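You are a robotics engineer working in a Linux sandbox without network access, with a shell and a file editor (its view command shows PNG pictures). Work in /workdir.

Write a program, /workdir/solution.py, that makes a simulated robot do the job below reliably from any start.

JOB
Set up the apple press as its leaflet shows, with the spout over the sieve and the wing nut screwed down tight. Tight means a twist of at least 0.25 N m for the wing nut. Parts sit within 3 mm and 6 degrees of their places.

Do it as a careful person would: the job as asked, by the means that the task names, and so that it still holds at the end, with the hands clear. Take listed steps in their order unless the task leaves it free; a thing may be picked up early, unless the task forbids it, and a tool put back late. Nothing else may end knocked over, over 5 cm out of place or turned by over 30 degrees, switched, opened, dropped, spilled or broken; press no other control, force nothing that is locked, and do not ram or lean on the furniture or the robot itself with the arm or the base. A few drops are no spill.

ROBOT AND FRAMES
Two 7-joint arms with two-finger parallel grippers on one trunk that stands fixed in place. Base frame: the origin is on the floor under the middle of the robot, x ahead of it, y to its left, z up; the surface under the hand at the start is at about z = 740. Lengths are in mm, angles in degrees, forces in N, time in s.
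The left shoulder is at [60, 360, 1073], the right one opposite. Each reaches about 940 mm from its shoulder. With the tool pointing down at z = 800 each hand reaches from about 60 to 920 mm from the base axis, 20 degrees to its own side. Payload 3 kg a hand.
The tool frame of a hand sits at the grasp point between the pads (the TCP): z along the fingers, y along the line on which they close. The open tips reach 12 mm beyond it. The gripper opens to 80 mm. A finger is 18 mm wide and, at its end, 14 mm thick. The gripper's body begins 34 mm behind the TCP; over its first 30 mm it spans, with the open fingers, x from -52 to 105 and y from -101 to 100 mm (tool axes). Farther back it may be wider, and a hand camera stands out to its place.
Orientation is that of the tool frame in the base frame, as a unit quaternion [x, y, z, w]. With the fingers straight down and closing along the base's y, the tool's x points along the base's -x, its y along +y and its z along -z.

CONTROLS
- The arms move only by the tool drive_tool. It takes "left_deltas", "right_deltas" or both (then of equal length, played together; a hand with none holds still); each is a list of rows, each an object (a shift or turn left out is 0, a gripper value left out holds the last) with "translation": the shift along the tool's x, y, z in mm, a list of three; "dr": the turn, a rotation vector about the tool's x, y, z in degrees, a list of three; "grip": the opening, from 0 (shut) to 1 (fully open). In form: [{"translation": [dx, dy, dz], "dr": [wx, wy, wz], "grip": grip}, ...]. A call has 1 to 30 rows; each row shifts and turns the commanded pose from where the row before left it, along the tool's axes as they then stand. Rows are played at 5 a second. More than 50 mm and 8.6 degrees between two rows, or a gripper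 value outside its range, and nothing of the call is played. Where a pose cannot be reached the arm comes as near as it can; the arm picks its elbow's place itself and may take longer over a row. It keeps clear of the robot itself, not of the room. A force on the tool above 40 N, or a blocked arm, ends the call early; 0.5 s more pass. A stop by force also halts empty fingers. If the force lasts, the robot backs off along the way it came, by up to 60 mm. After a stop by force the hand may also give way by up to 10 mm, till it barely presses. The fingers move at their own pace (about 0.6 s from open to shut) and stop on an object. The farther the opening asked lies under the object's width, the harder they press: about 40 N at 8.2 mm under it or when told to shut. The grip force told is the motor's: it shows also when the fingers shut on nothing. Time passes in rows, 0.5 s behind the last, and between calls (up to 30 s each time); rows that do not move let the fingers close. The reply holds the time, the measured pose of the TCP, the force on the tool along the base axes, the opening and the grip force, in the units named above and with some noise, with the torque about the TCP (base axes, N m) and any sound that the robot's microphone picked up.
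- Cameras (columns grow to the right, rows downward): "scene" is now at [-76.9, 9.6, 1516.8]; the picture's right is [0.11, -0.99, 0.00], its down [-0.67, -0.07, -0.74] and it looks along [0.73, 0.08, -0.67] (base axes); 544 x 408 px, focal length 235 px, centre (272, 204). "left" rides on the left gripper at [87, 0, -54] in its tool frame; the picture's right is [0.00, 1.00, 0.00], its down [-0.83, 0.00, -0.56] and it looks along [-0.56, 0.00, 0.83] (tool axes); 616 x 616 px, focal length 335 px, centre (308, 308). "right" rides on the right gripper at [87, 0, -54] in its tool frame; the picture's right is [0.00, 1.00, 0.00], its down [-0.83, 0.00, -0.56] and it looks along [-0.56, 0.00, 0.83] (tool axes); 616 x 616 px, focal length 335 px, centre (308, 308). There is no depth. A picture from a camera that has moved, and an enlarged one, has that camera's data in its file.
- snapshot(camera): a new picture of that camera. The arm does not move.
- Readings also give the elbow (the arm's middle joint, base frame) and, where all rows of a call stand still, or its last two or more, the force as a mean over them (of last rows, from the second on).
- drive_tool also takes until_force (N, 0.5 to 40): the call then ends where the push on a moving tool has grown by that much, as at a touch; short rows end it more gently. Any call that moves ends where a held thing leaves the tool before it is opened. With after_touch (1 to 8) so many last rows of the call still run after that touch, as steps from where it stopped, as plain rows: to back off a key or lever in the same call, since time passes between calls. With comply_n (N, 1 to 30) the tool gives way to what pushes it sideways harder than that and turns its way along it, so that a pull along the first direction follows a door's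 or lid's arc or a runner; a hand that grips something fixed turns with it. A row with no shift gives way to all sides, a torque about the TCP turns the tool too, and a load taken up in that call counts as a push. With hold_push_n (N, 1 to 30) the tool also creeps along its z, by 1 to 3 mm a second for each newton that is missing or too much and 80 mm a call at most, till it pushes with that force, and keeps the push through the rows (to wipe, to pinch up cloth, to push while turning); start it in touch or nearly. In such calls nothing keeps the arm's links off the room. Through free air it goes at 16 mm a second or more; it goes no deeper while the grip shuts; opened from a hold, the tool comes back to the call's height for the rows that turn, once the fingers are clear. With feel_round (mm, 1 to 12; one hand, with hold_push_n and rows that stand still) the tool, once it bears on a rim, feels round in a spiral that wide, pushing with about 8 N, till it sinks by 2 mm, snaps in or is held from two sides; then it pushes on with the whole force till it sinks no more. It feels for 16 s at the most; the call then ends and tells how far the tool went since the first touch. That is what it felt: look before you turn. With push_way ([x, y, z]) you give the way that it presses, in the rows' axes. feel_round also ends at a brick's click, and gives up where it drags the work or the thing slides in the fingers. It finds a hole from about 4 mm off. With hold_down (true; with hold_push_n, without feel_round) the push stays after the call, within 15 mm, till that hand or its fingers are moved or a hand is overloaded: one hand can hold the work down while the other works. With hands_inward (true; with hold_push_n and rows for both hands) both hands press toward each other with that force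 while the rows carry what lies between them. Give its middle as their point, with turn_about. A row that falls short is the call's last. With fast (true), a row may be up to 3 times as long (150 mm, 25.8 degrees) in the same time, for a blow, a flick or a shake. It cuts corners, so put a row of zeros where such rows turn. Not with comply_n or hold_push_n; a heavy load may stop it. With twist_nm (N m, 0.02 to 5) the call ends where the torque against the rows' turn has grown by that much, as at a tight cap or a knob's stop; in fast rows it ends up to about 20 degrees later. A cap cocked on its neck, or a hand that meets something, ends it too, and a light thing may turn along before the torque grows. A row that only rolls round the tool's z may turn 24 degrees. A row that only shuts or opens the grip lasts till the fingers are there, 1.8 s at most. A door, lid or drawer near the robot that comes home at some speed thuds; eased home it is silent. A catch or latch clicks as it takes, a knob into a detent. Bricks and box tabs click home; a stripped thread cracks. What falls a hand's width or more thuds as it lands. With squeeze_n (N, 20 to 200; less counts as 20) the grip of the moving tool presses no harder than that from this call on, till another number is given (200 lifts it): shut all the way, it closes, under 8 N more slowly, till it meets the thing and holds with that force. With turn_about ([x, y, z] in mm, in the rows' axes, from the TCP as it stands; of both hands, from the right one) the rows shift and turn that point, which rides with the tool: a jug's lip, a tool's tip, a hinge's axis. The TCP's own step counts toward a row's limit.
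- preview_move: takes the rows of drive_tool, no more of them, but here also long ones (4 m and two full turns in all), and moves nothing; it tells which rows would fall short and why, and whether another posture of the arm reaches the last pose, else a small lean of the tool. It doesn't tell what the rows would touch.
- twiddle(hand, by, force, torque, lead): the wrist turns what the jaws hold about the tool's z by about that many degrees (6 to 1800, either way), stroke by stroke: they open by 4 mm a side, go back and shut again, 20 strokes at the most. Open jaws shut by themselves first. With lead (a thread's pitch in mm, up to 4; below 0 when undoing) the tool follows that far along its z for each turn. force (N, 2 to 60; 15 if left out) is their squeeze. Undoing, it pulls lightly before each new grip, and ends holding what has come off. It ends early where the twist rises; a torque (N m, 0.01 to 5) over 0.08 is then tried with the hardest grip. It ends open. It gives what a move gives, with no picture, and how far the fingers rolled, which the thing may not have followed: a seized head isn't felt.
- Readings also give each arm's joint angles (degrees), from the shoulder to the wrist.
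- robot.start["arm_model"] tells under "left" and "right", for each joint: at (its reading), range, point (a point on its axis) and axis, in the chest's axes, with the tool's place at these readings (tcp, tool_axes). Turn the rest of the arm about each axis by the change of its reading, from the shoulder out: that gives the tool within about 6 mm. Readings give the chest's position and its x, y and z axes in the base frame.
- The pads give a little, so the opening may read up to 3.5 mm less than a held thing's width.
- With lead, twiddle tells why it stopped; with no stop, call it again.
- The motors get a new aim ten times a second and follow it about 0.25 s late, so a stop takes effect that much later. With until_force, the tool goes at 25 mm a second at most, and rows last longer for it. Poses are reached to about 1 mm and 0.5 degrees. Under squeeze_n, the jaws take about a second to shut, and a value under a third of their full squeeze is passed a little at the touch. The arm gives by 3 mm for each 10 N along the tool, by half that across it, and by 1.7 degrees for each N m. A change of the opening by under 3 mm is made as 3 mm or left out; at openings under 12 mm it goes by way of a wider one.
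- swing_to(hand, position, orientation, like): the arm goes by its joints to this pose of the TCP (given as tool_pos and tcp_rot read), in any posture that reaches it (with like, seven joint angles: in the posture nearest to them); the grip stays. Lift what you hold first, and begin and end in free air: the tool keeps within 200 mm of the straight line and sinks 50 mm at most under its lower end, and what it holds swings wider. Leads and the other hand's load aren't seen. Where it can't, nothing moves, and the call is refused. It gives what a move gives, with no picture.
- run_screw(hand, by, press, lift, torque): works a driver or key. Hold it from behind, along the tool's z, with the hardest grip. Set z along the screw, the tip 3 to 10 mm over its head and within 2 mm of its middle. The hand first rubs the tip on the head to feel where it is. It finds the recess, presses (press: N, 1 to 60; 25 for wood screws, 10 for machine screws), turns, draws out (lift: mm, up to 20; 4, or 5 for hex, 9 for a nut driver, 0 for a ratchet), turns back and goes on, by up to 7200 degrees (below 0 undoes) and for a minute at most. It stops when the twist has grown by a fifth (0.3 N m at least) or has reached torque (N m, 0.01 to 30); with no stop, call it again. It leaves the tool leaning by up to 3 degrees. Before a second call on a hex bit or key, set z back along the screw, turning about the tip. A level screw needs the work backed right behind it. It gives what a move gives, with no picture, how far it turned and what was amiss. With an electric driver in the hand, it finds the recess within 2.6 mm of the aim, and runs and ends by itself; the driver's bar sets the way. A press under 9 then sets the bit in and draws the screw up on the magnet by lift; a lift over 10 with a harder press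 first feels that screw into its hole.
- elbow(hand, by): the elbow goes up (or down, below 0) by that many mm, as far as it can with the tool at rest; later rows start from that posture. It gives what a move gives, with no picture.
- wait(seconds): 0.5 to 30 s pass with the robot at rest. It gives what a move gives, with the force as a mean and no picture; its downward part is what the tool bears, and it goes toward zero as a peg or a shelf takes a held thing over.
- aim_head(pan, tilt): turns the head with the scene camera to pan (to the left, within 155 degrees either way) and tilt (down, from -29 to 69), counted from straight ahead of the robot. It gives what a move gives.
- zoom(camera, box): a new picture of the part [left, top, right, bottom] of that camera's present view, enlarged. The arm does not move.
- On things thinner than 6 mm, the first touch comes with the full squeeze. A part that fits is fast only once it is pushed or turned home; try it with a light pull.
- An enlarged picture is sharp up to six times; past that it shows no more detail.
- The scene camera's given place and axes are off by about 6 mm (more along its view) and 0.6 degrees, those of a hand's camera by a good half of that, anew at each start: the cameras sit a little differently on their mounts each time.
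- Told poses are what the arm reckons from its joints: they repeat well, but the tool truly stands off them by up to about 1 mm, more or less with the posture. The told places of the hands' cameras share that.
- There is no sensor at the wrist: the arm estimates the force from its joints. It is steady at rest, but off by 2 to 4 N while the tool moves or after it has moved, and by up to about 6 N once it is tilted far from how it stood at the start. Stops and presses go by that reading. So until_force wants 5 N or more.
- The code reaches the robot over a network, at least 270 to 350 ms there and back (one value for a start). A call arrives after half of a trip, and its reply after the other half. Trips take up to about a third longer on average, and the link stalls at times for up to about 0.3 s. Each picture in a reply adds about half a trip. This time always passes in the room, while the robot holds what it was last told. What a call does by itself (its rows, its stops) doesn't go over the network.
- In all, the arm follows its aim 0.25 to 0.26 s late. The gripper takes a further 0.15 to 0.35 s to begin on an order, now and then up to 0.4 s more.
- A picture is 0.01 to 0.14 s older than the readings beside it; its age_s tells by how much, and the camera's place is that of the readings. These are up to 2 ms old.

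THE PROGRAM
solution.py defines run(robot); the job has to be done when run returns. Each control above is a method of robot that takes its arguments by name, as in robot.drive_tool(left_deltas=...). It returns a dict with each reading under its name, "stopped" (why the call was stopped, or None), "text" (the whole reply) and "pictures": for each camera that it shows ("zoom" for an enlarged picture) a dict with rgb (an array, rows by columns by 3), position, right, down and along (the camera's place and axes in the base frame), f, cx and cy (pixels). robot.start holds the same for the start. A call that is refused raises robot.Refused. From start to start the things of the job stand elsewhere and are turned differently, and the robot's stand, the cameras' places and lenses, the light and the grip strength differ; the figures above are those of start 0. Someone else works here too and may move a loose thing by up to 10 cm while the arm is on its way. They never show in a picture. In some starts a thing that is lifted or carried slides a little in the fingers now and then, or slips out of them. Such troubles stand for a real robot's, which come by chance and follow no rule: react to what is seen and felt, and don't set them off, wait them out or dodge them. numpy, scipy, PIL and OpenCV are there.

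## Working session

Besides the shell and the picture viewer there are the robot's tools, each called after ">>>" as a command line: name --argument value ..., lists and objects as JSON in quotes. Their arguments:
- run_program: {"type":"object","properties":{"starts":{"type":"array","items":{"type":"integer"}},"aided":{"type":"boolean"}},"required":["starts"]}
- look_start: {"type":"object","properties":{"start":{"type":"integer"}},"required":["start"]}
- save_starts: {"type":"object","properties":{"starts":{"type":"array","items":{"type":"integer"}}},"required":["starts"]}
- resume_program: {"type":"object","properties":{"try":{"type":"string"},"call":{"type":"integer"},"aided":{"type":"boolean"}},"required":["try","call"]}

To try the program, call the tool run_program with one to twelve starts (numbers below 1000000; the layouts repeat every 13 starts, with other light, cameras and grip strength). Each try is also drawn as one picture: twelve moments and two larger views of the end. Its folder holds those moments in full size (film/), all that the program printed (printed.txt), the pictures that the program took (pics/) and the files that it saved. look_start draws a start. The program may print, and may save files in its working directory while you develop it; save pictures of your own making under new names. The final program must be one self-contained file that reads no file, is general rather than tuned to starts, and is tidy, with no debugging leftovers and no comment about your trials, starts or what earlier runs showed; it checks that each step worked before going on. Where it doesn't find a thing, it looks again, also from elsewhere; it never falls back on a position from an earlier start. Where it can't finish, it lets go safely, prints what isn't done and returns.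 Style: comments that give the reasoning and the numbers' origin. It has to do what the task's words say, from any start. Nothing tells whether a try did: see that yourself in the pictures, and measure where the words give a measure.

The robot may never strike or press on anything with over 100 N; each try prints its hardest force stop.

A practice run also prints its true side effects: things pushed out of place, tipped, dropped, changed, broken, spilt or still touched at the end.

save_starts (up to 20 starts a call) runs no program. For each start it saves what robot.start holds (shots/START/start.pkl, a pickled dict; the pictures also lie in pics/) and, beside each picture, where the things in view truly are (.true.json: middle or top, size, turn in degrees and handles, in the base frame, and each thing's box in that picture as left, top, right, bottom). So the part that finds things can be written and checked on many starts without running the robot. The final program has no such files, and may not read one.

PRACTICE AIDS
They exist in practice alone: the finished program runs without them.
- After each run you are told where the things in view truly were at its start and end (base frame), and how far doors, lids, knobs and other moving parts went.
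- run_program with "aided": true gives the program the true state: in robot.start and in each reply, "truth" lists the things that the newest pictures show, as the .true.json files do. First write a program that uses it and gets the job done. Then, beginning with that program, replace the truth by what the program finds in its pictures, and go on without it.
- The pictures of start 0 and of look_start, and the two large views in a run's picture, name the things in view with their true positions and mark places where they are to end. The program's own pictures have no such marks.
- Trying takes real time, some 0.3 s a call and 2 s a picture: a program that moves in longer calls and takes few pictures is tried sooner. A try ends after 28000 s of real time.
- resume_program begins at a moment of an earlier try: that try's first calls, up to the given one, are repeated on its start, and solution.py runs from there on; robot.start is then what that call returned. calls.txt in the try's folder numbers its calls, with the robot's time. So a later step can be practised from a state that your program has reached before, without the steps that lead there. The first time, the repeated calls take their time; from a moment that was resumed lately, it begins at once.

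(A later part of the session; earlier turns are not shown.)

```bash
cd /workdir && sed -n 1,350p src/g_job.py
```

```text
# ======================================================================================
# The job, in three layers: moving and looking, planning, and handling.
# ======================================================================================
def aim(target, bearing, elevation, distance, flipped=False):
    """The tool's pose at which its camera looks at the target along this bearing, and down by this elevation.
    With the fingers straight down, the camera looks down by 55.8 degrees."""
    if flipped:
        T = turn((bearing + 180) * EZ) @ turn((180 - elevation - 55.8) * EY) @ DOWN
    else:
        T = turn(bearing * EZ) @ turn((elevation - 55.8) * EY) @ DOWN
    camera = T @ CAMERA
    return shift(*(np.array(target) - camera[:3, 2] * distance - camera[:3, 3])) @ T


def table_views(arm):
    """Two looks at the arm's half of the table from the robot's side, and two from straight above its far part."""
    s = arm.sign
    return [aim((700, s * 420, TABLE_Z), 0, 75, 450), aim((700, s * 120, TABLE_Z), -s * 15, 75, 450),
            aim((800, s * 100, TABLE_Z), s * 20, 90, 450, True), aim((830, s * 400, TABLE_Z), s * 20, 90, 450, True)]


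Shot = namedtuple("Shot", "picture tool opening")
Move = namedtuple("Move", "cost arm thing grasp source goal")  # source, goal: the part's pose before and after
NUT_SEAT = 247.2  # the plate's top above the table
TOUCH = 7.0  # N; the force reading wanders by up to 4
SEEN = 0.45  # a thing is there if this share of its edges is found


class Scene:
    """What is known of the table, and the moves that keep it known."""

    def __init__(self, robot):
        self.link = Link(robot)
        self.arms = [Arm(self.link, side) for side in ("left", "right")]
        self.things, self.built = [], []  # built: the parts in their places, in the order of the steps
        self.stand = self.top = None
        self.clutter = np.zeros((1, 3))

    def press(self):
        """The parts of the finished press."""
        return [Thing(step.kind, self.stand.pose @ step.place) for step in STEPS]

    def room(self, without=None, finished=False):
        """What is in the way; if asked, with the finished press."""
        things = self.things + (self.press() if finished else [])
        return Room(np.vstack([self.clutter] + [t.points for t in things if t is not without and t.pose is not None]), self.top)

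    def known(self):
        return [(t.kind.shape, t.pose) for t in self.things if t.pose is not None]

    def near(self, pose, without=None):
        """The things that may hide something at this pose."""
        return [(t.kind.shape, t.pose) for t in self.things
                if t is not without and t.pose is not None and norm(t.pose[:2, 3] - pose[:2, 3]) < 250]

    def loose(self):
        return [t for t in self.things if t is not self.stand and t not in self.built]

    def travel(self, arm, goal, opening=None):
        for other in self.arms:
            if other is not arm and norm(difference(other.home, other.pose)) > 10:
                self.follow_route(other, other.home)
        self.follow_route(arm, goal, opening)

    def follow_route(self, arm, goal, opening=None):
        load = apply(arm.grip, arm.held.kind.shape.skin[::4]) if arm.held else None
        way = find_route(arm, arm.pose, arm.reading("joint angles")[6], goal, max(opening or 0, arm.opening),
                         self.room(arm.held), load)
        if way is None:
            raise Trouble(f"the {arm.side} hand has no free way")
        stopped = arm.drive(way, 25 if arm.held else 45, opening=opening, rest=1)  # gently with a load
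        if stopped:
            raise Trouble(f"the {arm.side} hand was stopped on its way: {stopped}")
        if norm(difference(goal, arm.pose)) > 12:
            raise Trouble(f"the {arm.side} hand fell short")
        if goal is arm.home and not arm.held and arm.drift > 15:
            arm.regain_posture()
        elif goal[2, 3] > TABLE_Z + TIP_Z:
            arm.raise_elbow()

    def shoot(self, arm, points=None):
        """A picture by the hand's camera, enlarged to these points if there are any."""
        if points is None:
            picture = self.link.call("snapshot", camera=arm.side)["pictures"][arm.side]
        else:
            lens = self.link.robot.start["pictures"][arm.side]
            local = apply(inv(arm.pose @ arm.mount), points)
            pixels = local[:, :2] / local[:, 2:] * lens["f"] + (lens["cx"], lens["cy"])
            size = len(lens["rgb"])
            side = int(np.clip(np.ptp(pixels, axis=0).max() + 40, size / 4, size))
            left, top = np.clip((pixels.min(0) + pixels.max(0) - side) / 2, 0, size - side).astype(int).tolist()
            picture = self.link.call("zoom", camera=arm.side, box=[left, top, left + side, top + side])["pictures"]["zoom"]
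        camera = pose_of([picture["right"], picture["down"], picture["along"]], picture["position"])
        return Shot(picture, camera @ inv(CAMERA), arm.opening)

    @staticmethod
    def view_of(arm, shot):
        return hand_view(shot.picture, shift(*arm.offset) @ shot.tool, arm.mount, shot.opening)

    def look(self, arm):
        return self.view_of(arm, self.shoot(arm))

    def visit(self, arm, poses, points=None):
        """Yields a shot from each of these poses that the hand can get to."""
        for pose in poses:
            try:
                self.travel(arm, pose)
            except Trouble:
                continue
            if points is not None:
                self.link.call("wait", seconds=0.5)  # an enlarged picture would show the arm still settling
            yield self.shoot(arm, points)

    def survey(self):
        """Finds the stand, calibrates both hand cameras on it, and finds the parts and what else is in the way."""
        for arm in self.arms:
            arm.drive([raised(arm.pose, arm.home[2, 3] - arm.pose[2, 3]), arm.home])
        shots = []
        for aside in (0, -70):
            for arm in self.arms:
                shots += [(arm, shot) for shot in self.visit(arm, shift(aside, aside * arm.sign) @ table_views(arm))]
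            views = [self.view_of(*shot) for shot in shots]
            found = detect(STAND, views, table_map(views), [], 1, together=1, rise=5)
            if found:
                break
        else:
            raise Trouble("the stand was not found")
        self.stand = Thing(STAND, flat_pose(*found[0][:2, 3], TABLE_Z, yaw_of(found[0])))
        self.things = [self.stand] + [Thing(kind) for kind in PARTS for _ in range(kind.count)]
        for arm in self.arms[::-1]:
            self.calibrate(arm, [shot for taker, shot in shots if taker is arm])
        views = [self.view_of(*shot) for shot in shots]
        self.top = table_map(views)
        for kind in PARTS:
            poses = detect(kind, views, self.within_reach(), self.known(), kind.count)
            for thing, pose in zip([t for t in self.things if t.kind is kind], poses):
                thing.pose = pose
        for thing in self.things:
            if thing.pose is None:
                self.search(thing)
        self.clutter = clutter(views, self.top, self.known())

    def calibrate(self, arm, wide_shots):
        """Looks at the stand from four sides.  A camera that is off its told place would see it move."""
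        middle = apply(self.stand.pose, (-30, 0, 60))
        poses = [aim(middle, arm.sign * bearing, elevation, distance)
                 for bearing, elevation, distance in ((40, 70, 360), (-20, 56, 380), (-90, 60, 380), (-140, 80, 360))]
        shots, offsets = list(wide_shots), []
        for shot in self.visit(arm, poses, self.stand.points):
            shots.append(shot)
            offsets.append(arm.pose[:3, 3] - shot.tool[:3, 3])
        arm.offset = np.mean(offsets or [arm.offset], 0)
        arm.mount, arm.stand, share = calibrate([(self.view_of(arm, shot), shift(*arm.offset) @ shot.tool)
                                                 for shot in shots], self.stand.pose)
        if share < 0.5:
            raise Trouble(f"the {arm.side} camera could not be calibrated")
        self.stand.pose = arm.stand

    def within_reach(self):
        """The cells of the table on which a part may lie: the arms reach 940."""
        far = np.min([norm(grid(*AREA) - arm.shoulder[:2]) for arm in self.arms], 0)
        return self.top & (far < 960).reshape(self.top.shape)

    def look_around(self, spot):
        """The nearer arm, and up to four of its views of a spot from different sides."""
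        target = np.r_[spot[:2], TABLE_Z + (120 if norm(spot[:2] - self.stand.pose[:2, 3]) < 120 else 30)]
        arm = min(self.arms, key=lambda a: norm(a.shoulder - target))
        bearing = heading(target - arm.shoulder)
        sides = [(-65, 62), (0, 62), (65, 62), (0, 90), (35, 50), (-35, 50), (0, 45)]
        poses = [aim(target, bearing + aside, elevation, 370, elevation == 90) for aside, elevation in sides]
        return arm, [self.view_of(arm, shot) for shot in itertools.islice(self.visit(arm, poses), 4)]

    def find_at(self, thing, spot, views):
        """Looks for a part in views of a spot: as it was last seen, resting nearby, in its place, then lying anyhow."""
        last_seen, thing.pose = thing.pose, None
        kind, known = thing.kind, self.known()
        nearby = self.top & (norm(grid(*AREA) - spot[:2]) < 200).reshape(self.top.shape)
        guesses = ([] if last_seen is None else [last_seen]) + detect(kind, views, nearby, known, 1)
        guesses += [t.pose for t in self.press()[len(self.built):][:1] if t.kind is kind and norm((t.middle - spot)[:2]) < 150]
        found = [(None, 0.0)] + [settle(kind, T, views, known) for T in guesses]
        # A right pose is borne out by 0.7 or more, a wrong one seldom by 0.55.  The pan's outline fits upside down, too.
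        for tilts, enough in (((0, 22.5), 0.7), (np.arange(45, 181, 22.5), 0.6)):
            if max(merit for _, merit in found) < enough:
                found.append(find_fallen(kind, views, spot, known, tilts))
        pose, merit = max(found, key=lambda entry: entry[1])
        thing.pose = pose if merit > SEEN else last_seen
        return merit > SEEN

    def search(self, thing):
        """Looks for a part where it was last seen, then wherever its colour shows.  Returns the arm that saw it."""
        spots, tried = [] if thing.pose is None else [thing.middle], []
        last_seen, thing.pose = thing.pose, None  # it is no longer in the way there
        for wide in (False, True):
            if wide:
                views = [self.view_of(arm, shot) for arm in self.arms for shot in self.visit(arm, table_views(arm))]
                spots = [apply(T, thing.kind.shape.middle) for T in
                         likely_places(thing.kind, views, self.within_reach(), self.known(), 3)] + [self.stand.middle]
            for spot in spots:
                if all(norm((spot - other)[:2]) > 60 for other in tried):
                    tried.append(spot)
                    arm, views = self.look_around(spot)
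                    thing.pose = None if wide else last_seen
                    if len(views) > 1 and self.find_at(thing, spot, views):
                        return arm
                    thing.pose = None
        raise Trouble(f"a {thing.kind.name} was not found")


class Planner(Scene):
    """Chooses hands, grasps and moves.  A cost of 1 is about that of a strained posture or a narrow gap."""

    def __init__(self, robot):
        super().__init__(robot)
        self.mishaps = Counter()  # by arm and grasp

    @contextmanager
    def supposing(self, things):
        """Lets plans be made as if only these things were there."""
        real, self.things = self.things, things
        try:
            yield
        finally:
            self.things = real

    def over_stand(self, thing):
        """Whether a loose part lies where the press is built."""
        local = apply(inv(self.stand.pose), thing.points)
        return ((local[:, 2] > 17) & ((norm(local[:, :2]) < 85) | (norm(local[:, :2] - (RING_X, 0)) < 45))).any()

    def lift_for(self, thing):
        """How far a part has to go straight up: over the spindle's tip, if it lies on the press."""
        if norm((thing.middle - self.stand.pose[:3, 3])[:2]) > 70:
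            return LOOK_HEIGHT
        return max(LOOK_HEIGHT, TABLE_Z + TIP_Z + 25 - thing.points[:, 2].min())

    def rate(self, arm, thing, grasps, poses, lift, room):
        """Moves that have the hand on a thing at the best of these poses, one for each grasp."""
        return [Move(cost + 0.4 * self.mishaps[arm, id(grasp)] ** 2, arm, thing, grasp, T, T)
                for grasp, cost, T in zip(grasps, *rate_grasps(arm, grasps, poses, lift, room))]

    def departures(self, arm, thing, table=GRASPS):
        return self.rate(arm, thing, table[thing.kind.name], turns_of(thing.kind, thing.pose), self.lift_for(thing), self.room())

    def arrivals(self, arm, thing, step, grasps):
        pose = raised(arm.stand @ step.place, step.drop)
        return self.rate(arm, thing, grasps, turns_of(thing.kind, pose), step.over - step.drop, self.room(thing))

    @staticmethod
    def joined(starts, ends):
        """The moves from each start to the end with the same grasp."""
        return [a._replace(cost=a.cost + b.cost + a.grasp.cost, goal=b.goal) for a, b in zip(starts, ends)]

    @staticmethod
    def cheapest(moves):
        return min((m for m in moves if m and np.isfinite(m.cost)), key=lambda m: m.cost, default=None)

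    @staticmethod
    def best_few(moves, number=5):
        return sorted((m for m in moves if np.isfinite(m.cost)), key=lambda m: m.cost + m.grasp.cost)[:number]

    def free_spots(self, thing, arms, elsewhere):
        """Places on the table with room for a thing, the handiest for these arms first."""
        radius = norm((thing.kind.shape.skin - thing.kind.shape.middle)[:, :2]).max()
        cells, room = grid(*AREA), self.room(None if elsewhere else thing, finished=True)
        air, inside = cKDTree(room.points[:, :2]).query(cells)[0] - radius, room.inside_edge(cells) - radius
        # A hand works best about 600 from its shoulder, with air around the thing, and away from the table's edge.
        cost = sum(np.abs(norm(cells - arm.shoulder[:2]) - 600) for arm in arms)
        cost += 3 * np.maximum(0, 70 - air) + 3 * np.maximum(0, 90 - inside)
        cost[(air < 14) | (inside < 15)] = np.inf
        spots = []
        while len(spots) < 4 and np.isfinite(cost.min()):
            spots.append(cells[cost.argmin()])
            cost[norm(cells - spots[-1]) < 90] = np.inf
        return spots

    @staticmethod
    def landings(kind, attitude, spots):
        """The poses in which a thing, held in this attitude and turned about the vertical, touches the table at the spots."""
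        down = shift(*-apply(attitude, kind.shape.middle)[:2], -apply(attitude, kind.shape.skin)[:, 2].min()) @ attitude
        return [flat_pose(*spot, TABLE_Z, yaw) @ down for spot in spots for yaw in range(0, 360, 30)]

    def plan_detour(self, starts, ends):
        """The cheapest move to a spot on the table from which the part can be brought to one of the ends."""
        moves = []
        for first, second in itertools.product(self.arms, self.arms):
            before, after = (self.best_few([m for m in some if m.arm is arm]) for some, arm in ((starts, first), (ends, second)))
            if not before or not after:
                continue
            thing = before[0].thing
            before, room = [m for m in before if m.thing is thing], self.room(thing)
            least = sum(m[0].cost + m[0].grasp.cost for m in (before, after))
            for pose in self.landings(thing.kind, thing.kind.rest, self.free_spots(thing, (first, second), False)):
                if moves and self.cheapest(moves).cost < least + 1.0:
                    break
                there = self.cheapest(self.joined(before, self.rate(first, thing, [m.grasp for m in before], [pose], LOOK_HEIGHT, room)))
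                on = there and self.cheapest(self.joined(
                    self.rate(second, thing, [m.grasp for m in after], turns_of(thing.kind, pose), LOOK_HEIGHT, room), after))
                if on:
                    moves.append(there._replace(cost=there.cost + on.cost))
        return self.cheapest(moves)

    def plan_landing(self, start):
        """The move on from this start to a free spot.  What the hand can't turn upright it sets down as near to that
        as it can: the thing then tips the rest of the way, or at least lies better for the next try."""
        arm, thing, kind = start.arm, start.thing, start.thing.kind
        spots, room = self.free_spots(thing, [arm], True), self.room(thing)
        closing = unit((start.source @ start.grasp.pose)[:3, 1] * (1, 1, 0))
        tipped = [turn(angle * axis) @ start.source for axis in (closing, np.cross(EZ, closing)) for angle in span(120, 10)]
        tipped = [T for T in tipped if lean_of(kind, T) < lean_of(kind, start.source) - 25]
        for attitude in [kind.rest] + sorted(tipped, key=lambda T: lean_of(kind, T)) if spots else ():
            ends = self.rate(arm, thing, [start.grasp], self.landings(kind, attitude, spots), LOOK_HEIGHT, room)
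            move = self.cheapest(self.joined([start], ends))
            if move:
                return move._replace(cost=move.cost + lean_of(kind, attitude) / 10)
        return None

    def plan_drag(self, thing):
        """The cheapest straight drag after which a hand can take the thing."""
        moves, room, finished = [], self.room(thing), self.room(thing, finished=True)
        points, grasps = thing.points[::5], GRASPS[thing.kind.name]
        for arm in self.arms if PRESSES[thing.kind.name] and not self.over_stand(thing) and lean_of(thing.kind, thing.pose) < 10 else ():
            starts = self.best_few(self.departures(arm, thing, PRESSES))
            for length, angle in itertools.product((50, 100, 150), span(75, 25)) if starts else ():
                pull = apply(turn(angle * EZ), unit((arm.shoulder - thing.middle) * (1, 1, 0)) * length)
                if min(room.tree.query(points + pull * part)[0].min() for part in np.linspace(0.1, 1, 10)) < 8:
                    continue
                move = next((m for m in starts if all(
                    self.cheapest(self.rate(arm, thing, [m.grasp], [shift(*pull * part) @ m.source], LOOK_HEIGHT, room))
                    for part in (0.33, 0.67, 1))), None)
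                if move:
                    goal = shift(*pull) @ move.source
                    after = min(m.cost + m.grasp.cost for m in self.rate(arm, thing, grasps, turns_of(thing.kind, goal), LOOK_HEIGHT, finished))
                    moves.append(move._replace(cost=move.cost + min(after, 20) + length / 100, goal=goal))
        return self.cheapest(moves)

    def plan_aside(self, thing):
        """The cheapest move of a thing to somewhere handier, by any means."""
        table = GRASPS if lean_of(thing.kind, thing.pose) < 10 else ALL_GRASPS
        starts = [m for arm in self.arms for m in self.best_few(self.departures(arm, thing, table), 16)]
        return self.cheapest(map(self.plan_landing, starts)) or self.plan_drag(thing)

    def plan_clearing(self, thing):
        """A move that takes a neighbour out of the way to a thing."""
        for other in sorted(self.loose(), key=lambda t: norm(t.middle - thing.middle))[1:5]:
            with self.supposing([t for t in self.things if t is not other]):
                helps = self.plan_aside(thing)
            move = helps and self.plan_aside(other)
            if move:
                return move
        return None
```

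```bash
cd /workdir && sed -n 350,700p src/g_job.py
```

```text
        return None

    def plan_fetch(self):
        """An early move of a part that the hands could hardly get at past the press when its turn has come."""
        for thing in self.loose():
            last = max(k for k, step in enumerate(STEPS) if step.kind is thing.kind)
            with self.supposing([self.stand, thing] + self.press()[:last]):
                later = min(m.cost + m.grasp.cost for arm in self.arms for m in self.departures(arm, thing))
                stuck = np.isinf(later) and not self.plan_drag(thing)
            move = self.plan_aside(thing) if later > 4 else None
            if move and (stuck or move.cost < later - 1):
                return move
            move = stuck and self.plan_clearing(thing)
            if move:
                return move
        return None

    def plan_step(self, step):
        """The next move toward this step, and whether it ends in the step's place."""
        things = [t for t in self.loose() if t.kind is step.kind]
        strays = sorted(filter(self.over_stand, self.loose()), key=lambda t: -t.points[:, 2].max())
        if len(strays) > 1 or strays and strays[0] not in things:
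            return self.plan_aside(strays[0]), False
        fetch = not strays and step.kind is PAN and self.plan_fetch()
        if fetch:
            return fetch, False
        things, starts, ends, direct = strays or things, [], [], []
        for arm in self.arms:
            arrivals = self.arrivals(arm, things[0], step, GRASPS[step.kind.name])
            ends += arrivals
            for thing in things:
                departures = self.departures(arm, thing)
                starts += departures
                direct += self.joined(departures, arrivals)
        move = self.cheapest(direct)
        detour = self.plan_detour(starts, ends) if not move or move.cost > 4 else None
        if move and not (detour and detour.cost + 1 < move.cost):
            return move, True
        return detour or self.cheapest(map(self.plan_aside, things)) or self.cheapest(map(self.plan_clearing, things)), False

    def plan(self, step):
        """Like plan_step, but with free ways to the part and on to its goal."""
        for _ in range(12):
            move, final = self.plan_step(step)
            if not move:
                break
            arm, thing, grasp = move.arm, move.thing, move.grasp
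            start, opening = move.source @ grasp.pose, opening_for(grasp)
            end = raised(move.goal @ grasp.pose, step.over - step.drop if final else 45)
            load, q7 = apply(inv(grasp.pose), thing.kind.shape.skin[::4]), arm.chain.postures(start[None])[0][0, 6]
            if (find_route(arm, arm.pose, arm.reading("joint angles")[6], raised(start, self.lift_for(thing)),
                           max(opening, arm.opening), self.room())
                    and (not grasp.width or find_route(arm, raised(start, 30), q7, end, opening, self.room(thing), load))):
                return move, final
            self.mishaps[arm, id(grasp)] += 8
        raise Trouble(f"no hand can get at a {step.kind.name}")


class Job(Planner):
    def __init__(self, robot):
        super().__init__(robot)
        self.move, self.tight = None, False

    def approach(self, move):
        """Looks at the thing from above its grasp, and goes down to 4 mm over the grasp, which it returns."""
        arm, thing, grasp = move.arm, move.thing, move.grasp
        height = self.lift_for(thing)
        self.travel(arm, raised(move.source @ grasp.pose, height), opening_for(grasp))
        pose, share = locate(thing.kind, move.source, [self.look(arm)], 6, 6, self.near(move.source, thing))
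        if share < SEEN:
            raise Trouble(f"a {thing.kind.name} was not where it had been")
        thing.pose, tool = pose, pose @ grasp.pose
        if arm.drive([raised(tool, height - 20), raised(tool, 4)], until_force=TOUCH):
            raise Trouble(f"the fingers met something on their way to a {thing.kind.name}")
        return tool

    def take(self, move):
        arm, thing, grasp = move.arm, move.thing, move.grasp
        lift = self.lift_for(thing) if self.over_stand(thing) else 30
        arm.drive([self.approach(move)], until_force=TOUCH)
        arm.drive([], opening=0, rest=1)
        arm.held, arm.grasp, arm.grip = thing, grasp, inv(arm.pose) @ thing.pose
        if arm.opening > grasp.width + 4 or not self.measure_grip(arm, True):
            self.let_go(arm, thing.pose, LOOK_HEIGHT * EZ)
            raise Trouble(f"the fingers did not close on a {thing.kind.name} as they should")
        if arm.drive([raised(arm.pose, lift)], until_force=2 * TOUCH):
            raise Trouble(f"a {thing.kind.name} is stuck")

    def measure_grip(self, arm, closed_now=False):
        """Finds how the thing sits in the fingers, and tells whether it is seen there.  One picture says little
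        about its distance, so the pose that was measured on the table counts until the picture plainly differs."""
        if not arm.holding:
            return False
        shape, shot = arm.held.kind.shape, self.shoot(arm)
        view, tool = self.view_of(arm, shot), shift(*arm.offset) @ shot.tool
        others = self.near(tool, arm.held)
        # Closing centres a thing and squares it to the pads; after that it can only slide and turn between them.
        spread = (0.12, 0.7, 0.12, 0.5, 0.2, 0.7) if closed_now else (0.12, 0.1, 0.12, 0.1, 0.3, 0.1)
        pose, share = fit(shape, tool @ arm.grip, [view], spread, others, tool)
        if share < 0.8:
            angles, slides = span(21, 3), grid(span(12, 1.5), [0], span(12, 1.5))
            slid = scan(shape, [tool @ turn(angle * EY) @ arm.grip for angle in angles], slides @ tool[:3, :3].T, [view], 1.0,
                        others, 0.002 * np.abs(angles)[:, None] + 0.004 * norm(slides))
            slid, better = fit(shape, slid, [view], (1, 0.3, 1, 0.3, 2, 0.3), others, tool)
            better *= min(1.0, edge_count(shape, slid, [view], others) / max(edge_count(shape, pose, [view], others), 1) + 0.2)
            if better > share + 0.15:
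                pose, share = slid, better
        if share > SEEN:
            arm.grip, arm.held.pose = inv(tool) @ pose, pose
        return share > SEEN

    def put(self, arm, goal, step):
        """Brings the held thing to the goal, down to where the hand can let it go."""
        thing, name = arm.held, step.kind.name
        # Half rounds pass the spindle's tip 5 further out, with more air in their notches.  A bag has 3 of play toward
        # the other and 4 toward the cage.  Landing in the light pan kicks it outward by up to 3, so it is let go further in.
        passing, entering, landing = {BAG.name: (5.0, 1.0, -1.2), BOARD.name: (5.0, 0.0, 0.0)}.get(name, (0.0, 0.0, 0.0))

        def tool_at(height, aside=0.0):
            return raised(goal @ shift(y=aside), height) @ inv(arm.grip)

        def check_grip():
            if not self.measure_grip(arm):
                raise Trouble(f"a {name} is not seen in the fingers")
            held_as, end = arm.grasp._replace(pose=inv(arm.grip)), raised(goal, step.drop)
            if norm(difference(held_as.pose, arm.grasp.pose)) > 5 and not self.cheapest(
                    self.rate(arm, thing, [held_as], [end], step.over - step.drop, self.room(thing))):
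                raise Trouble(f"a {name} has slid too far in the fingers")

        self.travel(arm, tool_at(step.over, passing))
        check_grip()
        if arm.drive([tool_at(step.over, passing), tool_at(step.entry, passing), tool_at(step.entry, entering)], until_force=TOUCH):
            raise Trouble(f"a {name} met something on its way down")
        for miss in np.vstack([(0, 0), arc(1.0, count=4), arc(2.0, 22, 382, 8)]):
            check_grip()
            arm.drive([shift(*miss) @ tool_at(step.entry, entering)], rest=1)
            arm.drive([tool_at(step.drop, landing) if step.drop else shift(*miss) @ tool_at(-2.5)], until_force=TOUCH)
            height = (arm.pose @ arm.grip - goal)[2, 3]
            if height < step.drop + 1.5:
                return
            arm.drive([raised(arm.pose, step.entry - height)], speed=10, rest=1)
        raise Trouble(f"a {name} would not go in")

    @staticmethod
    def let_go(arm, pose, away):
        arm.held.pose, arm.held = pose, None
        arm.drive([], opening=min(max(opening_for(arm.grasp), arm.opening + 6), FULL_OPENING), rest=2)
        if arm.drive([shift(*away) @ arm.pose], until_force=TOUCH):
            raise Trouble("the fingers caught on something")

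    def lay_down(self, arm, pose):
        """Sets the held thing on the table, with the hand as planned: one that has slid settles as it is let go."""
        thing, tool = arm.held, pose @ arm.grasp.pose
        self.travel(arm, raised(tool, 45))
        self.measure_grip(arm)
        sunk = TABLE_Z - apply(tool @ arm.grip, thing.kind.shape.skin)[:, 2].min()
        arm.drive([raised(tool, sunk - 2.5)], until_force=TOUCH)
        self.let_go(arm, arm.pose @ arm.grip, LOOK_HEIGHT * EZ)
        self.see_resting(arm, thing, pose, 10)

    def drag(self, move):
        arm, thing = move.arm, move.thing
        if not arm.drive([raised(self.approach(move), -14)], until_force=TOUCH):
            raise Trouble(f"the fingers did not meet a {thing.kind.name}")
        arm.drive([move.goal @ inv(thing.pose) @ arm.pose], 8, 3, hold_push_n=6, push_way=(-arm.pose[2, :3]).tolist())
        thing.pose = move.goal
        arm.drive([raised(arm.pose, self.lift_for(thing))], speed=20, rest=1)
        self.see_resting(arm, thing, thing.pose, 25)

    def see_resting(self, arm, thing, pose, within):
        """Finds a thing that was just left on the table at about this pose."""
        thing.pose, share = locate(thing.kind, pose, [self.look(arm)], within, 2 * within, self.near(pose, thing))
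        if share < 0.6 or lean_of(thing.kind, pose) > 5:
            self.search(thing)

    @staticmethod
    def misfit(arm, pose, step):
        """How far a part is from its place, as a share of the 3 mm and 6 degrees that the task allows."""
        miss, middle = inv(arm.stand @ step.place) @ pose, step.kind.shape.middle
        turned = wrap(yaw_of(miss), step.kind.period) if step.kind not in (BEAKER, SIEVE, CAGE, PLATE, NUT) else 0
        return max(norm(apply(miss, middle) - middle) / 3, abs(turned) / 6, tilt_of(miss) / 6)

    def in_place(self, arm, pose, step):
        """A little is left for the error of measuring.  A bag that has sunk into the cage is out of the fingers' reach,
        and has to stay as it stands."""
        return self.misfit(arm, pose, step) < (2.0 if step.drop else 0.87)

    def seems_in_place(self, arm, thing, step, views):
        """A block that has slid lengthwise still fits on its long edges, so the best fit round about is tried, too."""
        others = self.near(thing.pose, thing)
        expected, best = (fit(thing.kind.shape, T, views, (2, 2, 0.7, 1, 1, 3), others)
                          for T in (thing.pose, locate(thing.kind, thing.pose, views, 14, 12, others)[0]))
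        pose, share = best if best[1] > expected[1] + 0.05 else expected
        return share > SEEN and self.in_place(arm, pose, step)

    def advance(self):
        """Does the next move."""
        self.move = None
        for arm in self.arms:
            if arm.drift > 60:
                self.travel(arm, arm.home)
        if len(self.built) == len(STEPS):
            self.screw()
            return
        step = STEPS[len(self.built)]
        move, final = self.plan(step)
        self.move, arm, thing = move, move.arm, move.thing
        if not move.grasp.width:
            self.drag(move)
        elif not final:
            self.take(move)
            self.lay_down(arm, move.goal)
        else:
            self.take(move)
            goal = raised(move.goal, -step.drop)
            self.put(arm, goal, step)
            # The nut is held from the side, with one finger under its wing: the hand leaves backward.
            self.let_go(arm, goal, -BACK_OFF * arm.pose[:3, 2] if step.kind is NUT else (step.over - step.drop) * EZ)
            if not self.seems_in_place(arm, thing, step, [self.look(arm)]):
                raise Trouble(f"a {step.kind.name} does not seem to be in its place")
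            self.built.append(thing)
            self.mishaps.clear()

    def recover(self):
        """After a trouble: empties the hands, and looks again at the part that was handled and at the press."""
        for arm in self.arms:
            thing = arm.held
            if thing and not arm.holding:
                thing.pose, arm.held = arm.pose @ arm.grip, None
            elif thing:
                move = self.plan_landing(Move(0.0, arm, thing, arm.grasp, arm.pose @ inv(arm.grasp.pose), None))
                if not move:
                    raise Trouble(f"there is no room to put a {thing.kind.name} down")
                self.lay_down(arm, move.goal)
        for thing in self.loose():
            if thing.pose is None or self.move and thing is self.move.thing:
                arm, step = self.search(thing), STEPS[len(self.built)]
                if thing.kind is step.kind and self.in_place(arm, thing.pose, step):
                    self.built.append(thing)
        self.inspect()

    def inspect(self):
        """Looks whether the parts that lie open on the press are still in their places.  One that is found
        elsewhere counts as loose again, and so do those of the later steps."""
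        arm, views = self.look_around(self.stand.pose[:3, 3]) if self.built else (None, [])
        for k, (thing, step) in enumerate(zip(self.built, STEPS)):
            shown, whole = (edge_count(thing.kind.shape, thing.pose, views, hiding) for hiding in (self.near(thing.pose, thing), ()))
            if shown > 0.5 * whole and not self.seems_in_place(arm, thing, step, views):
                if self.find_at(thing, thing.middle, views) and not self.in_place(arm, thing.pose, step):
                    del self.built[k:]
                    return

    def screw(self):
        """Runs the nut down with the half-open fingers as a spanner on its wings."""
        nut = self.built[-1]
        seat = self.stand.pose[2, 3] + NUT_SEAT

        def tool_at(arm, yaw, height):
            return flat_pose(*arm.stand[:2, 3], nut.pose[2, 3] + height, yaw) @ DOWN

        options = [(arm.chain.postures(tool_at(arm, yaw, 62)[None])[1][0], arm, yaw)
                   for arm in self.arms for yaw in yaw_of(nut.pose) + np.array([0, 180])]
        _, arm, yaw = min(options, key=lambda option: option[0])
        self.travel(arm, tool_at(arm, yaw, 62), 42)
        for _ in range(20):  # 10 mm at a pitch of 1.75 make twelve half turns
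            if arm.free_roll[1] > 180:
                arm.roll(-180)
            expected = tool_at(arm, yaw_of(arm.pose @ DOWN), 0) @ DOWN
            pose, share = locate(NUT, expected, [self.look(arm)], 0, 90, self.near(expected, nut), rise=1.5)
            if share < SEEN:
                raise Trouble("the nut is not seen on the spindle")
            nut.pose = pose
            yaw = yaw_of(expected) + wrap(yaw_of(nut.pose) - yaw_of(expected), 180)
            if abs(yaw - yaw_of(expected)) > 15:
                arm.drive([tool_at(arm, yaw, 62)])
            if arm.drive([tool_at(arm, yaw_of(arm.pose @ DOWN), 26)], until_force=TOUCH):
                raise Trouble("the fingers met the nut's wings")
            near_seat = nut.pose[2, 3] < seat + 2
            tight = arm.roll(arm.free_roll[0], 8 if near_seat else 24, twist_nm=0.42) and self.feels_tight(arm)
            arm.roll(-45)  # back to the middle between the wings
            arm.drive([raised(arm.pose, 36)])
            if tight:
                if nut.pose[2, 3] > seat + 4:
                    raise Trouble("the nut binds above its seat")
                self.tight = True
                return
        raise Trouble("the nut does not get tight")

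    @staticmethod
    def feels_tight(arm):
        """Turns on by small steps until the twist is plain at rest.  Its reading wanders by 0.2 N m."""
        for _ in range(8):
            arm.roll(2, rest=1)
            if arm.reading("ft_torque")[2] > 0.55:
                return True
        return False

    def assemble(self):
        """Moves on until the nut is tight.  Gives up when the same trouble comes a fifth time at one step."""
        troubles, shaken = Counter(), False
        for _ in range(4 * len(STEPS)):
            try:
                if shaken:
                    self.recover()
                shaken = False
                self.advance()
            except Trouble as trouble:
                shaken = True
                troubles[len(self.built), str(trouble)] += 1
                if max(troubles.values()) == 5:
                    raise
                print(f"Looking again: {trouble}.")
                if self.move:
                    self.mishaps[self.move.arm, id(self.move.grasp)] += 1
            if self.tight:
                return
        raise Trouble("too many moves were needed")

    def withdraw(self):
        """Leaves the hands empty and clear.  What is still held is lowered until it rests, and let go there."""
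        for arm in sorted(self.arms, key=lambda a: not a.held):
            try:
                if arm.held and arm.holding:
                    arm.drive([raised(arm.pose, TABLE_Z - arm.pose[2, 3])], until_force=TOUCH)
                    self.let_go(arm, arm.pose @ arm.grip, LOOK_HEIGHT * EZ)
                arm.held = None
                self.follow_route(arm, arm.home)
            except Trouble as trouble:
                print(f"While withdrawing: {trouble}.")


def run(robot):
    job = Job(robot)
    try:
        job.survey()
        job.assemble()
        print("The press is set up and the nut is tight.")
    except Trouble as trouble:
        undone = [f"placing a {step.kind.name}" for step in STEPS[len(job.built):]] + ["tightening the nut"]
        print(f"Giving up: {trouble}. Not done: {', '.join(undone)}.")
    job.withdraw()
```

```bash
cd /workdir && cat dev/mk.sh dev/build.py dev/x_log.py dev/x_run.py dev/p.py dev/common.py
```

```text
#!/bin/bash
# mk.sh tail [run call]
cd /workdir; cp dev/$1.py /tmp/tail.py
if [ -n "$2" ]; then f=$(ls /workdir/runs/$2*/state_$3.pkl); sed -i "s#^RESUME=None#RESUME='$f'#" /tmp/tail.py; fi
python3 dev/build.py dev/x_log.py /tmp/tail.py && python3 -m pyflakes solution.py 2>/dev/null | grep -v redefinition; python3 -c "import ast;ast.parse(open('solution.py').read())"
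import sys,glob
def source(names=None):
    fs=sorted(glob.glob('/workdir/src/*.py'))
    if names: fs=[f for f in fs if f.split('/')[-1][0] in names]
    return ''.join(open(f).read() for f in fs)
if __name__=='__main__':
    s=source()
    for t in sys.argv[1:]: s+='\n'+open(t).read()
    open('/workdir/solution.py','w').write(s.rstrip()+'\n')
import re,pickle,time,os,traceback
np.set_printoptions(precision=2,suppress=True,linewidth=200)
LOG=open('log.txt','w'); NCALL=[0]; JOB=[None]; TRUTH=[None]; os.makedirs('fits',exist_ok=True)
def log(*a): print(*a,file=LOG,flush=True)
_call=Link.call
def call(self,control,**k):
    r=_call(self,control,**k); NCALL[0]+=1
    side='left' if ('left_deltas' in k or 'left' in (k.get('camera'),k.get('hand'))) else 'right'
    for p in r.get('pictures',{}).values(): p['_n']=NCALL[0]
    if r.get('truth') and control in('snapshot','zoom'): TRUTH[0]=r['truth']; pickle.dump(r['truth'],open(f'fits/{NCALL[0]:04d}_truth.pkl','wb'))
    if control in('snapshot','zoom'): log(f"{NCALL[0]:4d} {control} {side} {k.get('box','')}"); return r
    o={a:b for a,b in k.items() if not a.endswith('deltas')}; R=self.readings
    log(f"{NCALL[0]:4d} t={R['clock']:.0f} {control[:5]} {side[0]} n={len(k.get(side+'_deltas',[]))} {o or ''} p={R[side+'_tool_pos']} F={R[side+'_wrist_force']} M={R[side+'_ft_torque']} o={R[side+'_opening']} g={R[side+'_grasp_force']} q7={R[side+'_joint angles'][6]} q={R[side+'_joint angles'][:3]}",'STOP '+r['stopped'][:70] if r.get('stopped') else '',['sound '+l for l in r['text'].split('\n') if re.search('sound|thud|heard|click|crack',l)] or '')
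    return r
Link.call=call
ALLK={k.name:k for k in (STAND,)+PARTS}
_fit=fit
def fit(shape,T,views,spread,others=(),frame=None,**k):
    X,share=_fit(shape,T,views,spread,others,frame,**k)
    name=[n for n,kk in ALLK.items() if kk.shape is shape]; name=name[0].split()[-1] if name else 'x'
    if len(views)==1:
        F=SAME if frame is None else frame; d=difference(X,T); d=np.r_[d[:3]@F[:3,:3],d[3:]@F[:3,:3]]
        log(f"     fit {name} share={share:.2f} d={d} at={X[:3,3]} yaw={yaw_of(X):.1f} tilt={tilt_of(X):.1f}")
        v=views[0]; im=np.clip(v.rgb-25,0,255).astype(np.uint8).copy()
        P,n,w,dr=outline(shape,X,v,others)
        for p,ww in zip(v.project(P),w): cv2.circle(im,tuple((p*16).astype(int)),12,(0,255,255) if ww>0.41 else (255,0,255),-1,cv2.LINE_AA,4)
        tag=f'fits/{NCALL[0]:04d}_{name}'; tag+='b' if os.path.exists(tag+'.jpg') else ''
        if NCALL[0]>43:
            cv2.imwrite(tag+'.jpg',im[::-1,::-1,::-1])
            pickle.dump(dict(pose=v.pose,f=v.f,centre=v.centre,free=np.packbits(v.free),X=X,T=T,frame=frame,share=share,others=[([n for n,kk in ALLK.items() if kk.shape is sh][0],P) for sh,P in others],pic=getattr(v,'pic',None)),open(tag+'.pkl','wb'))
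    return X,share
def save_state(job):
    st=dict(things=[(t.kind.name,t.pose) for t in job.things],built=[job.things.index(t) for t in job.built],move=job.move and (job.arms.index(job.move.arm),job.things.index(job.move.thing)),top=job.top,clutter=job.clutter,
        arms=[(a.mount,a.offset,a.stand,job.things.index(a.held) if a.held else None,a.grasp and tuple(a.grasp),a.grip) for a in job.arms],
        start=job.link.robot.start if False else START[0],readings={k:v for k,v in job.link.readings.items() if k not in('pictures','truth')},n=NCALL[0])
    pickle.dump(st,open(f'state_{NCALL[0]}.pkl','wb')); log('STATE',NCALL[0])
START=[None]
class Shim:
    def __init__(s,robot,start): s._r=robot; s.start=start
    def __getattr__(s,n): return getattr(s._r,n)
def load_state(robot,path):
    st=pickle.load(open(path,'rb')); START[0]=st['start']; NCALL[0]=st['n']
    job=Job(Shim(robot,st['start'])); job.link.readings.update(st['readings']); job.link.readings.update({k:v for k,v in robot.start.items() if k!='pictures'})
    job.things=[Thing(ALLK[n],T) for n,T in st['things']]; job.built=[job.things[k] for k in st['built']]
    if st['move']: job.move=Move(0,job.arms[st['move'][0]],job.things[st['move'][1]],None,None,None)
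    job.stand=job.things[0]; job.top,job.clutter=st['top'],st['clutter']
    for a,(m,o,s,h,g,gr) in zip(job.arms,st['arms']):
        a.mount,a.offset,a.stand,a.grip=m,o,s,gr; a.held=None if h is None else job.things[h]; a.grasp=g and Grasp(*g)
    return job
def wrap_method(name,before=None):
    f=getattr(Job,name)
    def g(self,*a,**k):
        if START[0] is None:
            START[0]=dict(self.link.robot.start); START[0]['pictures']={c:{**p,'rgb':np.zeros(p['rgb'].shape[:2]+(0,),np.uint8)} for c,p in START[0]['pictures'].items()}
        if before: before(self,*a,**k)
        try: return f(self,*a,**k)
        except Trouble as e:
            if not hasattr(e,'seen'): e.seen=1; log('TROUBLE',name,e)
            raise
    setattr(Job,name,g)
def gidx(m):
    for L in (ALL_GRASPS,PRESSES):
        for i,g in enumerate(L[m.thing.kind.name]):
            if g is m.grasp: return i
def lm(tag): return lambda s,m,*a,**k: log(f"== {tag} {m.thing.kind.name} {m.arm.side} g{gidx(m)} cost={m.cost:.1f} from {m.source[:3,3]} yaw {yaw_of(m.source):.0f} to {m.goal[:3,3]} yaw {yaw_of(m.goal):.0f} cpu={time.process_time():.0f}")
wrap_method('advance',lambda s,*a: save_state(s))
wrap_method('take',lm('take')); wrap_method('drag',lm('drag'))
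wrap_method('put',lambda s,arm,goal,*a: log('== put',goal[:3,3],round(yaw_of(goal),1)))
wrap_method('survey'); wrap_method('search',lambda s,t,*a: log('== search',t.kind.name))
_calibrate=calibrate
def calibrate(*a):
    r=_calibrate(*a); log('calib',difference(r[0],CAMERA),r[1][:3,3],yaw_of(r[1]),r[2]); return r

_drive=Arm.drive
def drive(self,poses,*a,**k):
    r=_drive(self,poses,*a,**k)
    if len(poses) and not r: log('     err',difference(self.pose,poses[-1]).round(1))
    return r
Arm.drive=drive

NPIC={}
_vi=View.__init__
def vi(self,picture,*a,**k):
    _vi(self,picture,*a,**k); self.pic=picture.get('_n'); self.raw=picture['rgb']
View.__init__=vi
wrap_method('screw',lambda s: (save_state(s),log('== screw')))
wrap_method('recover',lambda s: (save_state(s),log('== recover'))); wrap_method('inspect',lambda s: log('== inspect')); wrap_method('lay_down',lambda s,*a: log('== lay_down'))

_inp=Job.in_place
def in_place(self,arm,pose,step):
    r=_inp(self,arm,pose,step); miss=inv(arm.stand@step.place)@pose; m=step.kind.shape.middle
    log('!! verdict' if not r else '   verdict',step.kind.name,r,(apply(miss,m)-m).round(1),round(wrap(yaw_of(miss),step.kind.period or 1),1),round(tilt_of(miss),1)); return r
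Job.in_place=in_place
_ff=find_fallen
def find_fallen(kind,views,spot,known,tilts):
    t=time.process_time(); r=_ff(kind,views,spot,known,tilts)
    log('!! fallen',kind.name,tilts[0],None if r[0] is None else (apply(r[0],kind.shape.middle),round(lean_of(kind,r[0]))),round(r[1],2),f'{time.process_time()-t:.0f}s'); return r
_fa=Scene.find_at
def find_at(self,thing,spot,views):
    pickle.dump(dict(kind=thing.kind.name,last=thing.pose,spot=spot,built=[0]*len(self.built),known=[(t.kind.name,t.pose) for t in self.things if t is not thing and t.pose is not None],truth=TRUTH[0],
        views=[(np.clip(v.raw,0,255),v.pose,v.f,v.centre,np.packbits(v.free)) for v in views]),open(f'find_{NCALL[0]}.pkl','wb'))
    r=_fa(self,thing,spot,views); log('!! find_at',thing.kind.name,r,thing.pose is not None and (thing.middle,round(lean_of(thing.kind,thing.pose)))); return r
Scene.find_at=find_at
RESUME=None
_run=run
def run(robot):
    try:
        if RESUME:
            job=load_state(robot,RESUME); job.assemble(); job.withdraw()
        else: _run(robot)
    except Exception:
        log(traceback.format_exc()); print(traceback.format_exc()[-300:])
    log('== end cpu',round(time.process_time()))
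import re
def sub(f,a,b,n=1):
    s=open(f).read(); assert s.count(a)>=1,(f,a); assert n==0 or s.count(a)==n,(f,a,s.count(a)); open(f,'w').write(s.replace(a,b))
def between(f,a,b,new):
    s=open(f).read(); i=s.index(a); j=s.index(b,i) if b else len(s); open(f,'w').write(s[:i]+new+s[j:])
import sys; sys.path.insert(0,'/workdir/dev')
from build import source
exec(compile(source(),'src','exec'))
import pickle,glob,json,time
from PIL import Image
np.set_printoptions(precision=2,suppress=True,linewidth=170)
def tile(L,out='/tmp/m.png',cols=3,size=None):
    if size: L=[cv2.resize(np.ascontiguousarray(i),(size,size*i.shape[0]//i.shape[1]),interpolation=cv2.INTER_AREA) for i in L]
    cols=min(cols,len(L)); h=max(i.shape[0] for i in L); w=max(i.shape[1] for i in L)
    W=np.zeros((h*((len(L)+cols-1)//cols),w*cols,3),np.uint8)
    for k,i in enumerate(L): W[h*(k//cols):h*(k//cols)+i.shape[0],w*(k%cols):w*(k%cols)+i.shape[1]]=i
    Image.fromarray(W).save(out)
def toolpose(r,h): return pose_of(Rotation.from_quat(r[h+'_tcp_rot']).as_matrix().T,r[h+'_tool_pos'])
NAMES={'press stand':'stand','juice beaker':'beaker','juice sieve':'sieve','drip pan':'pan','slatted cage':'cage','apple pulp bag':'bag','half-moon board':'board','pressing block':'block','pressure plate':'plate','wing nut':'nut'}
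def true_poses(truth):
    out=[]
    for t in truth:
        n=NAMES.get(t['name']); 
        if not n: continue
        x,y,_=t['centre']; yaw=t['yaw']; z=t['foot_top_z'][0]
        T={'stand':flat_pose(x,y,z,yaw+90)@shift(30),'pan':flat_pose(x,y,z,yaw-90)@shift(-10.5),'bag':flat_pose(x,y,z,yaw)@shift(0,-27),'board':flat_pose(x,y,z,yaw)@shift(0,-27.3),
           'nut':flat_pose(x,y,z+15,yaw-180)@turn(-90*EX)@shift(0,0,-20)}.get(n,flat_pose(x,y,z,yaw))
        out.append((n,T))
    return out
SURVEYS=sorted(glob.glob('/workdir/runs/01[12]_start*/survey.pkl'))
def draw(view,things,rgb,scale=1):
    im=cv2.resize(np.ascontiguousarray(rgb),None,fx=scale,fy=scale,interpolation=cv2.INTER_CUBIC)
    for sh,T in things:
        P,n,w,d=outline(sh,T,view,[t for t in things if t[1] is not T])
        for p,ww in zip((view.project(P)+.5)*scale-.5,w): cv2.circle(im,tuple((p*16).astype(int)),14,(0,255,255) if ww>0.41 else (255,0,255),-1,cv2.LINE_AA,4)
    return im[::-1,::-1]
def told_tool(p): return pose_of([p['right'],p['down'],p['along']],p['position'])@inv(CAMERA)
KINDS=dict(stand=STAND,pan=PAN,cage=CAGE,bag=BAG,board=BOARD,block=BLOCK,plate=PLATE,nut=NUT,sieve=SIEVE,beaker=BEAKER)
def perr(kind,T,tp):
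    d=min((difference(T,X) for n,X in tp if KINDS[n] is kind),key=lambda d:norm(d[:3])); 
    return np.r_[d[:2],wrap(d[5],kind.period) if kind.period else 0]
```

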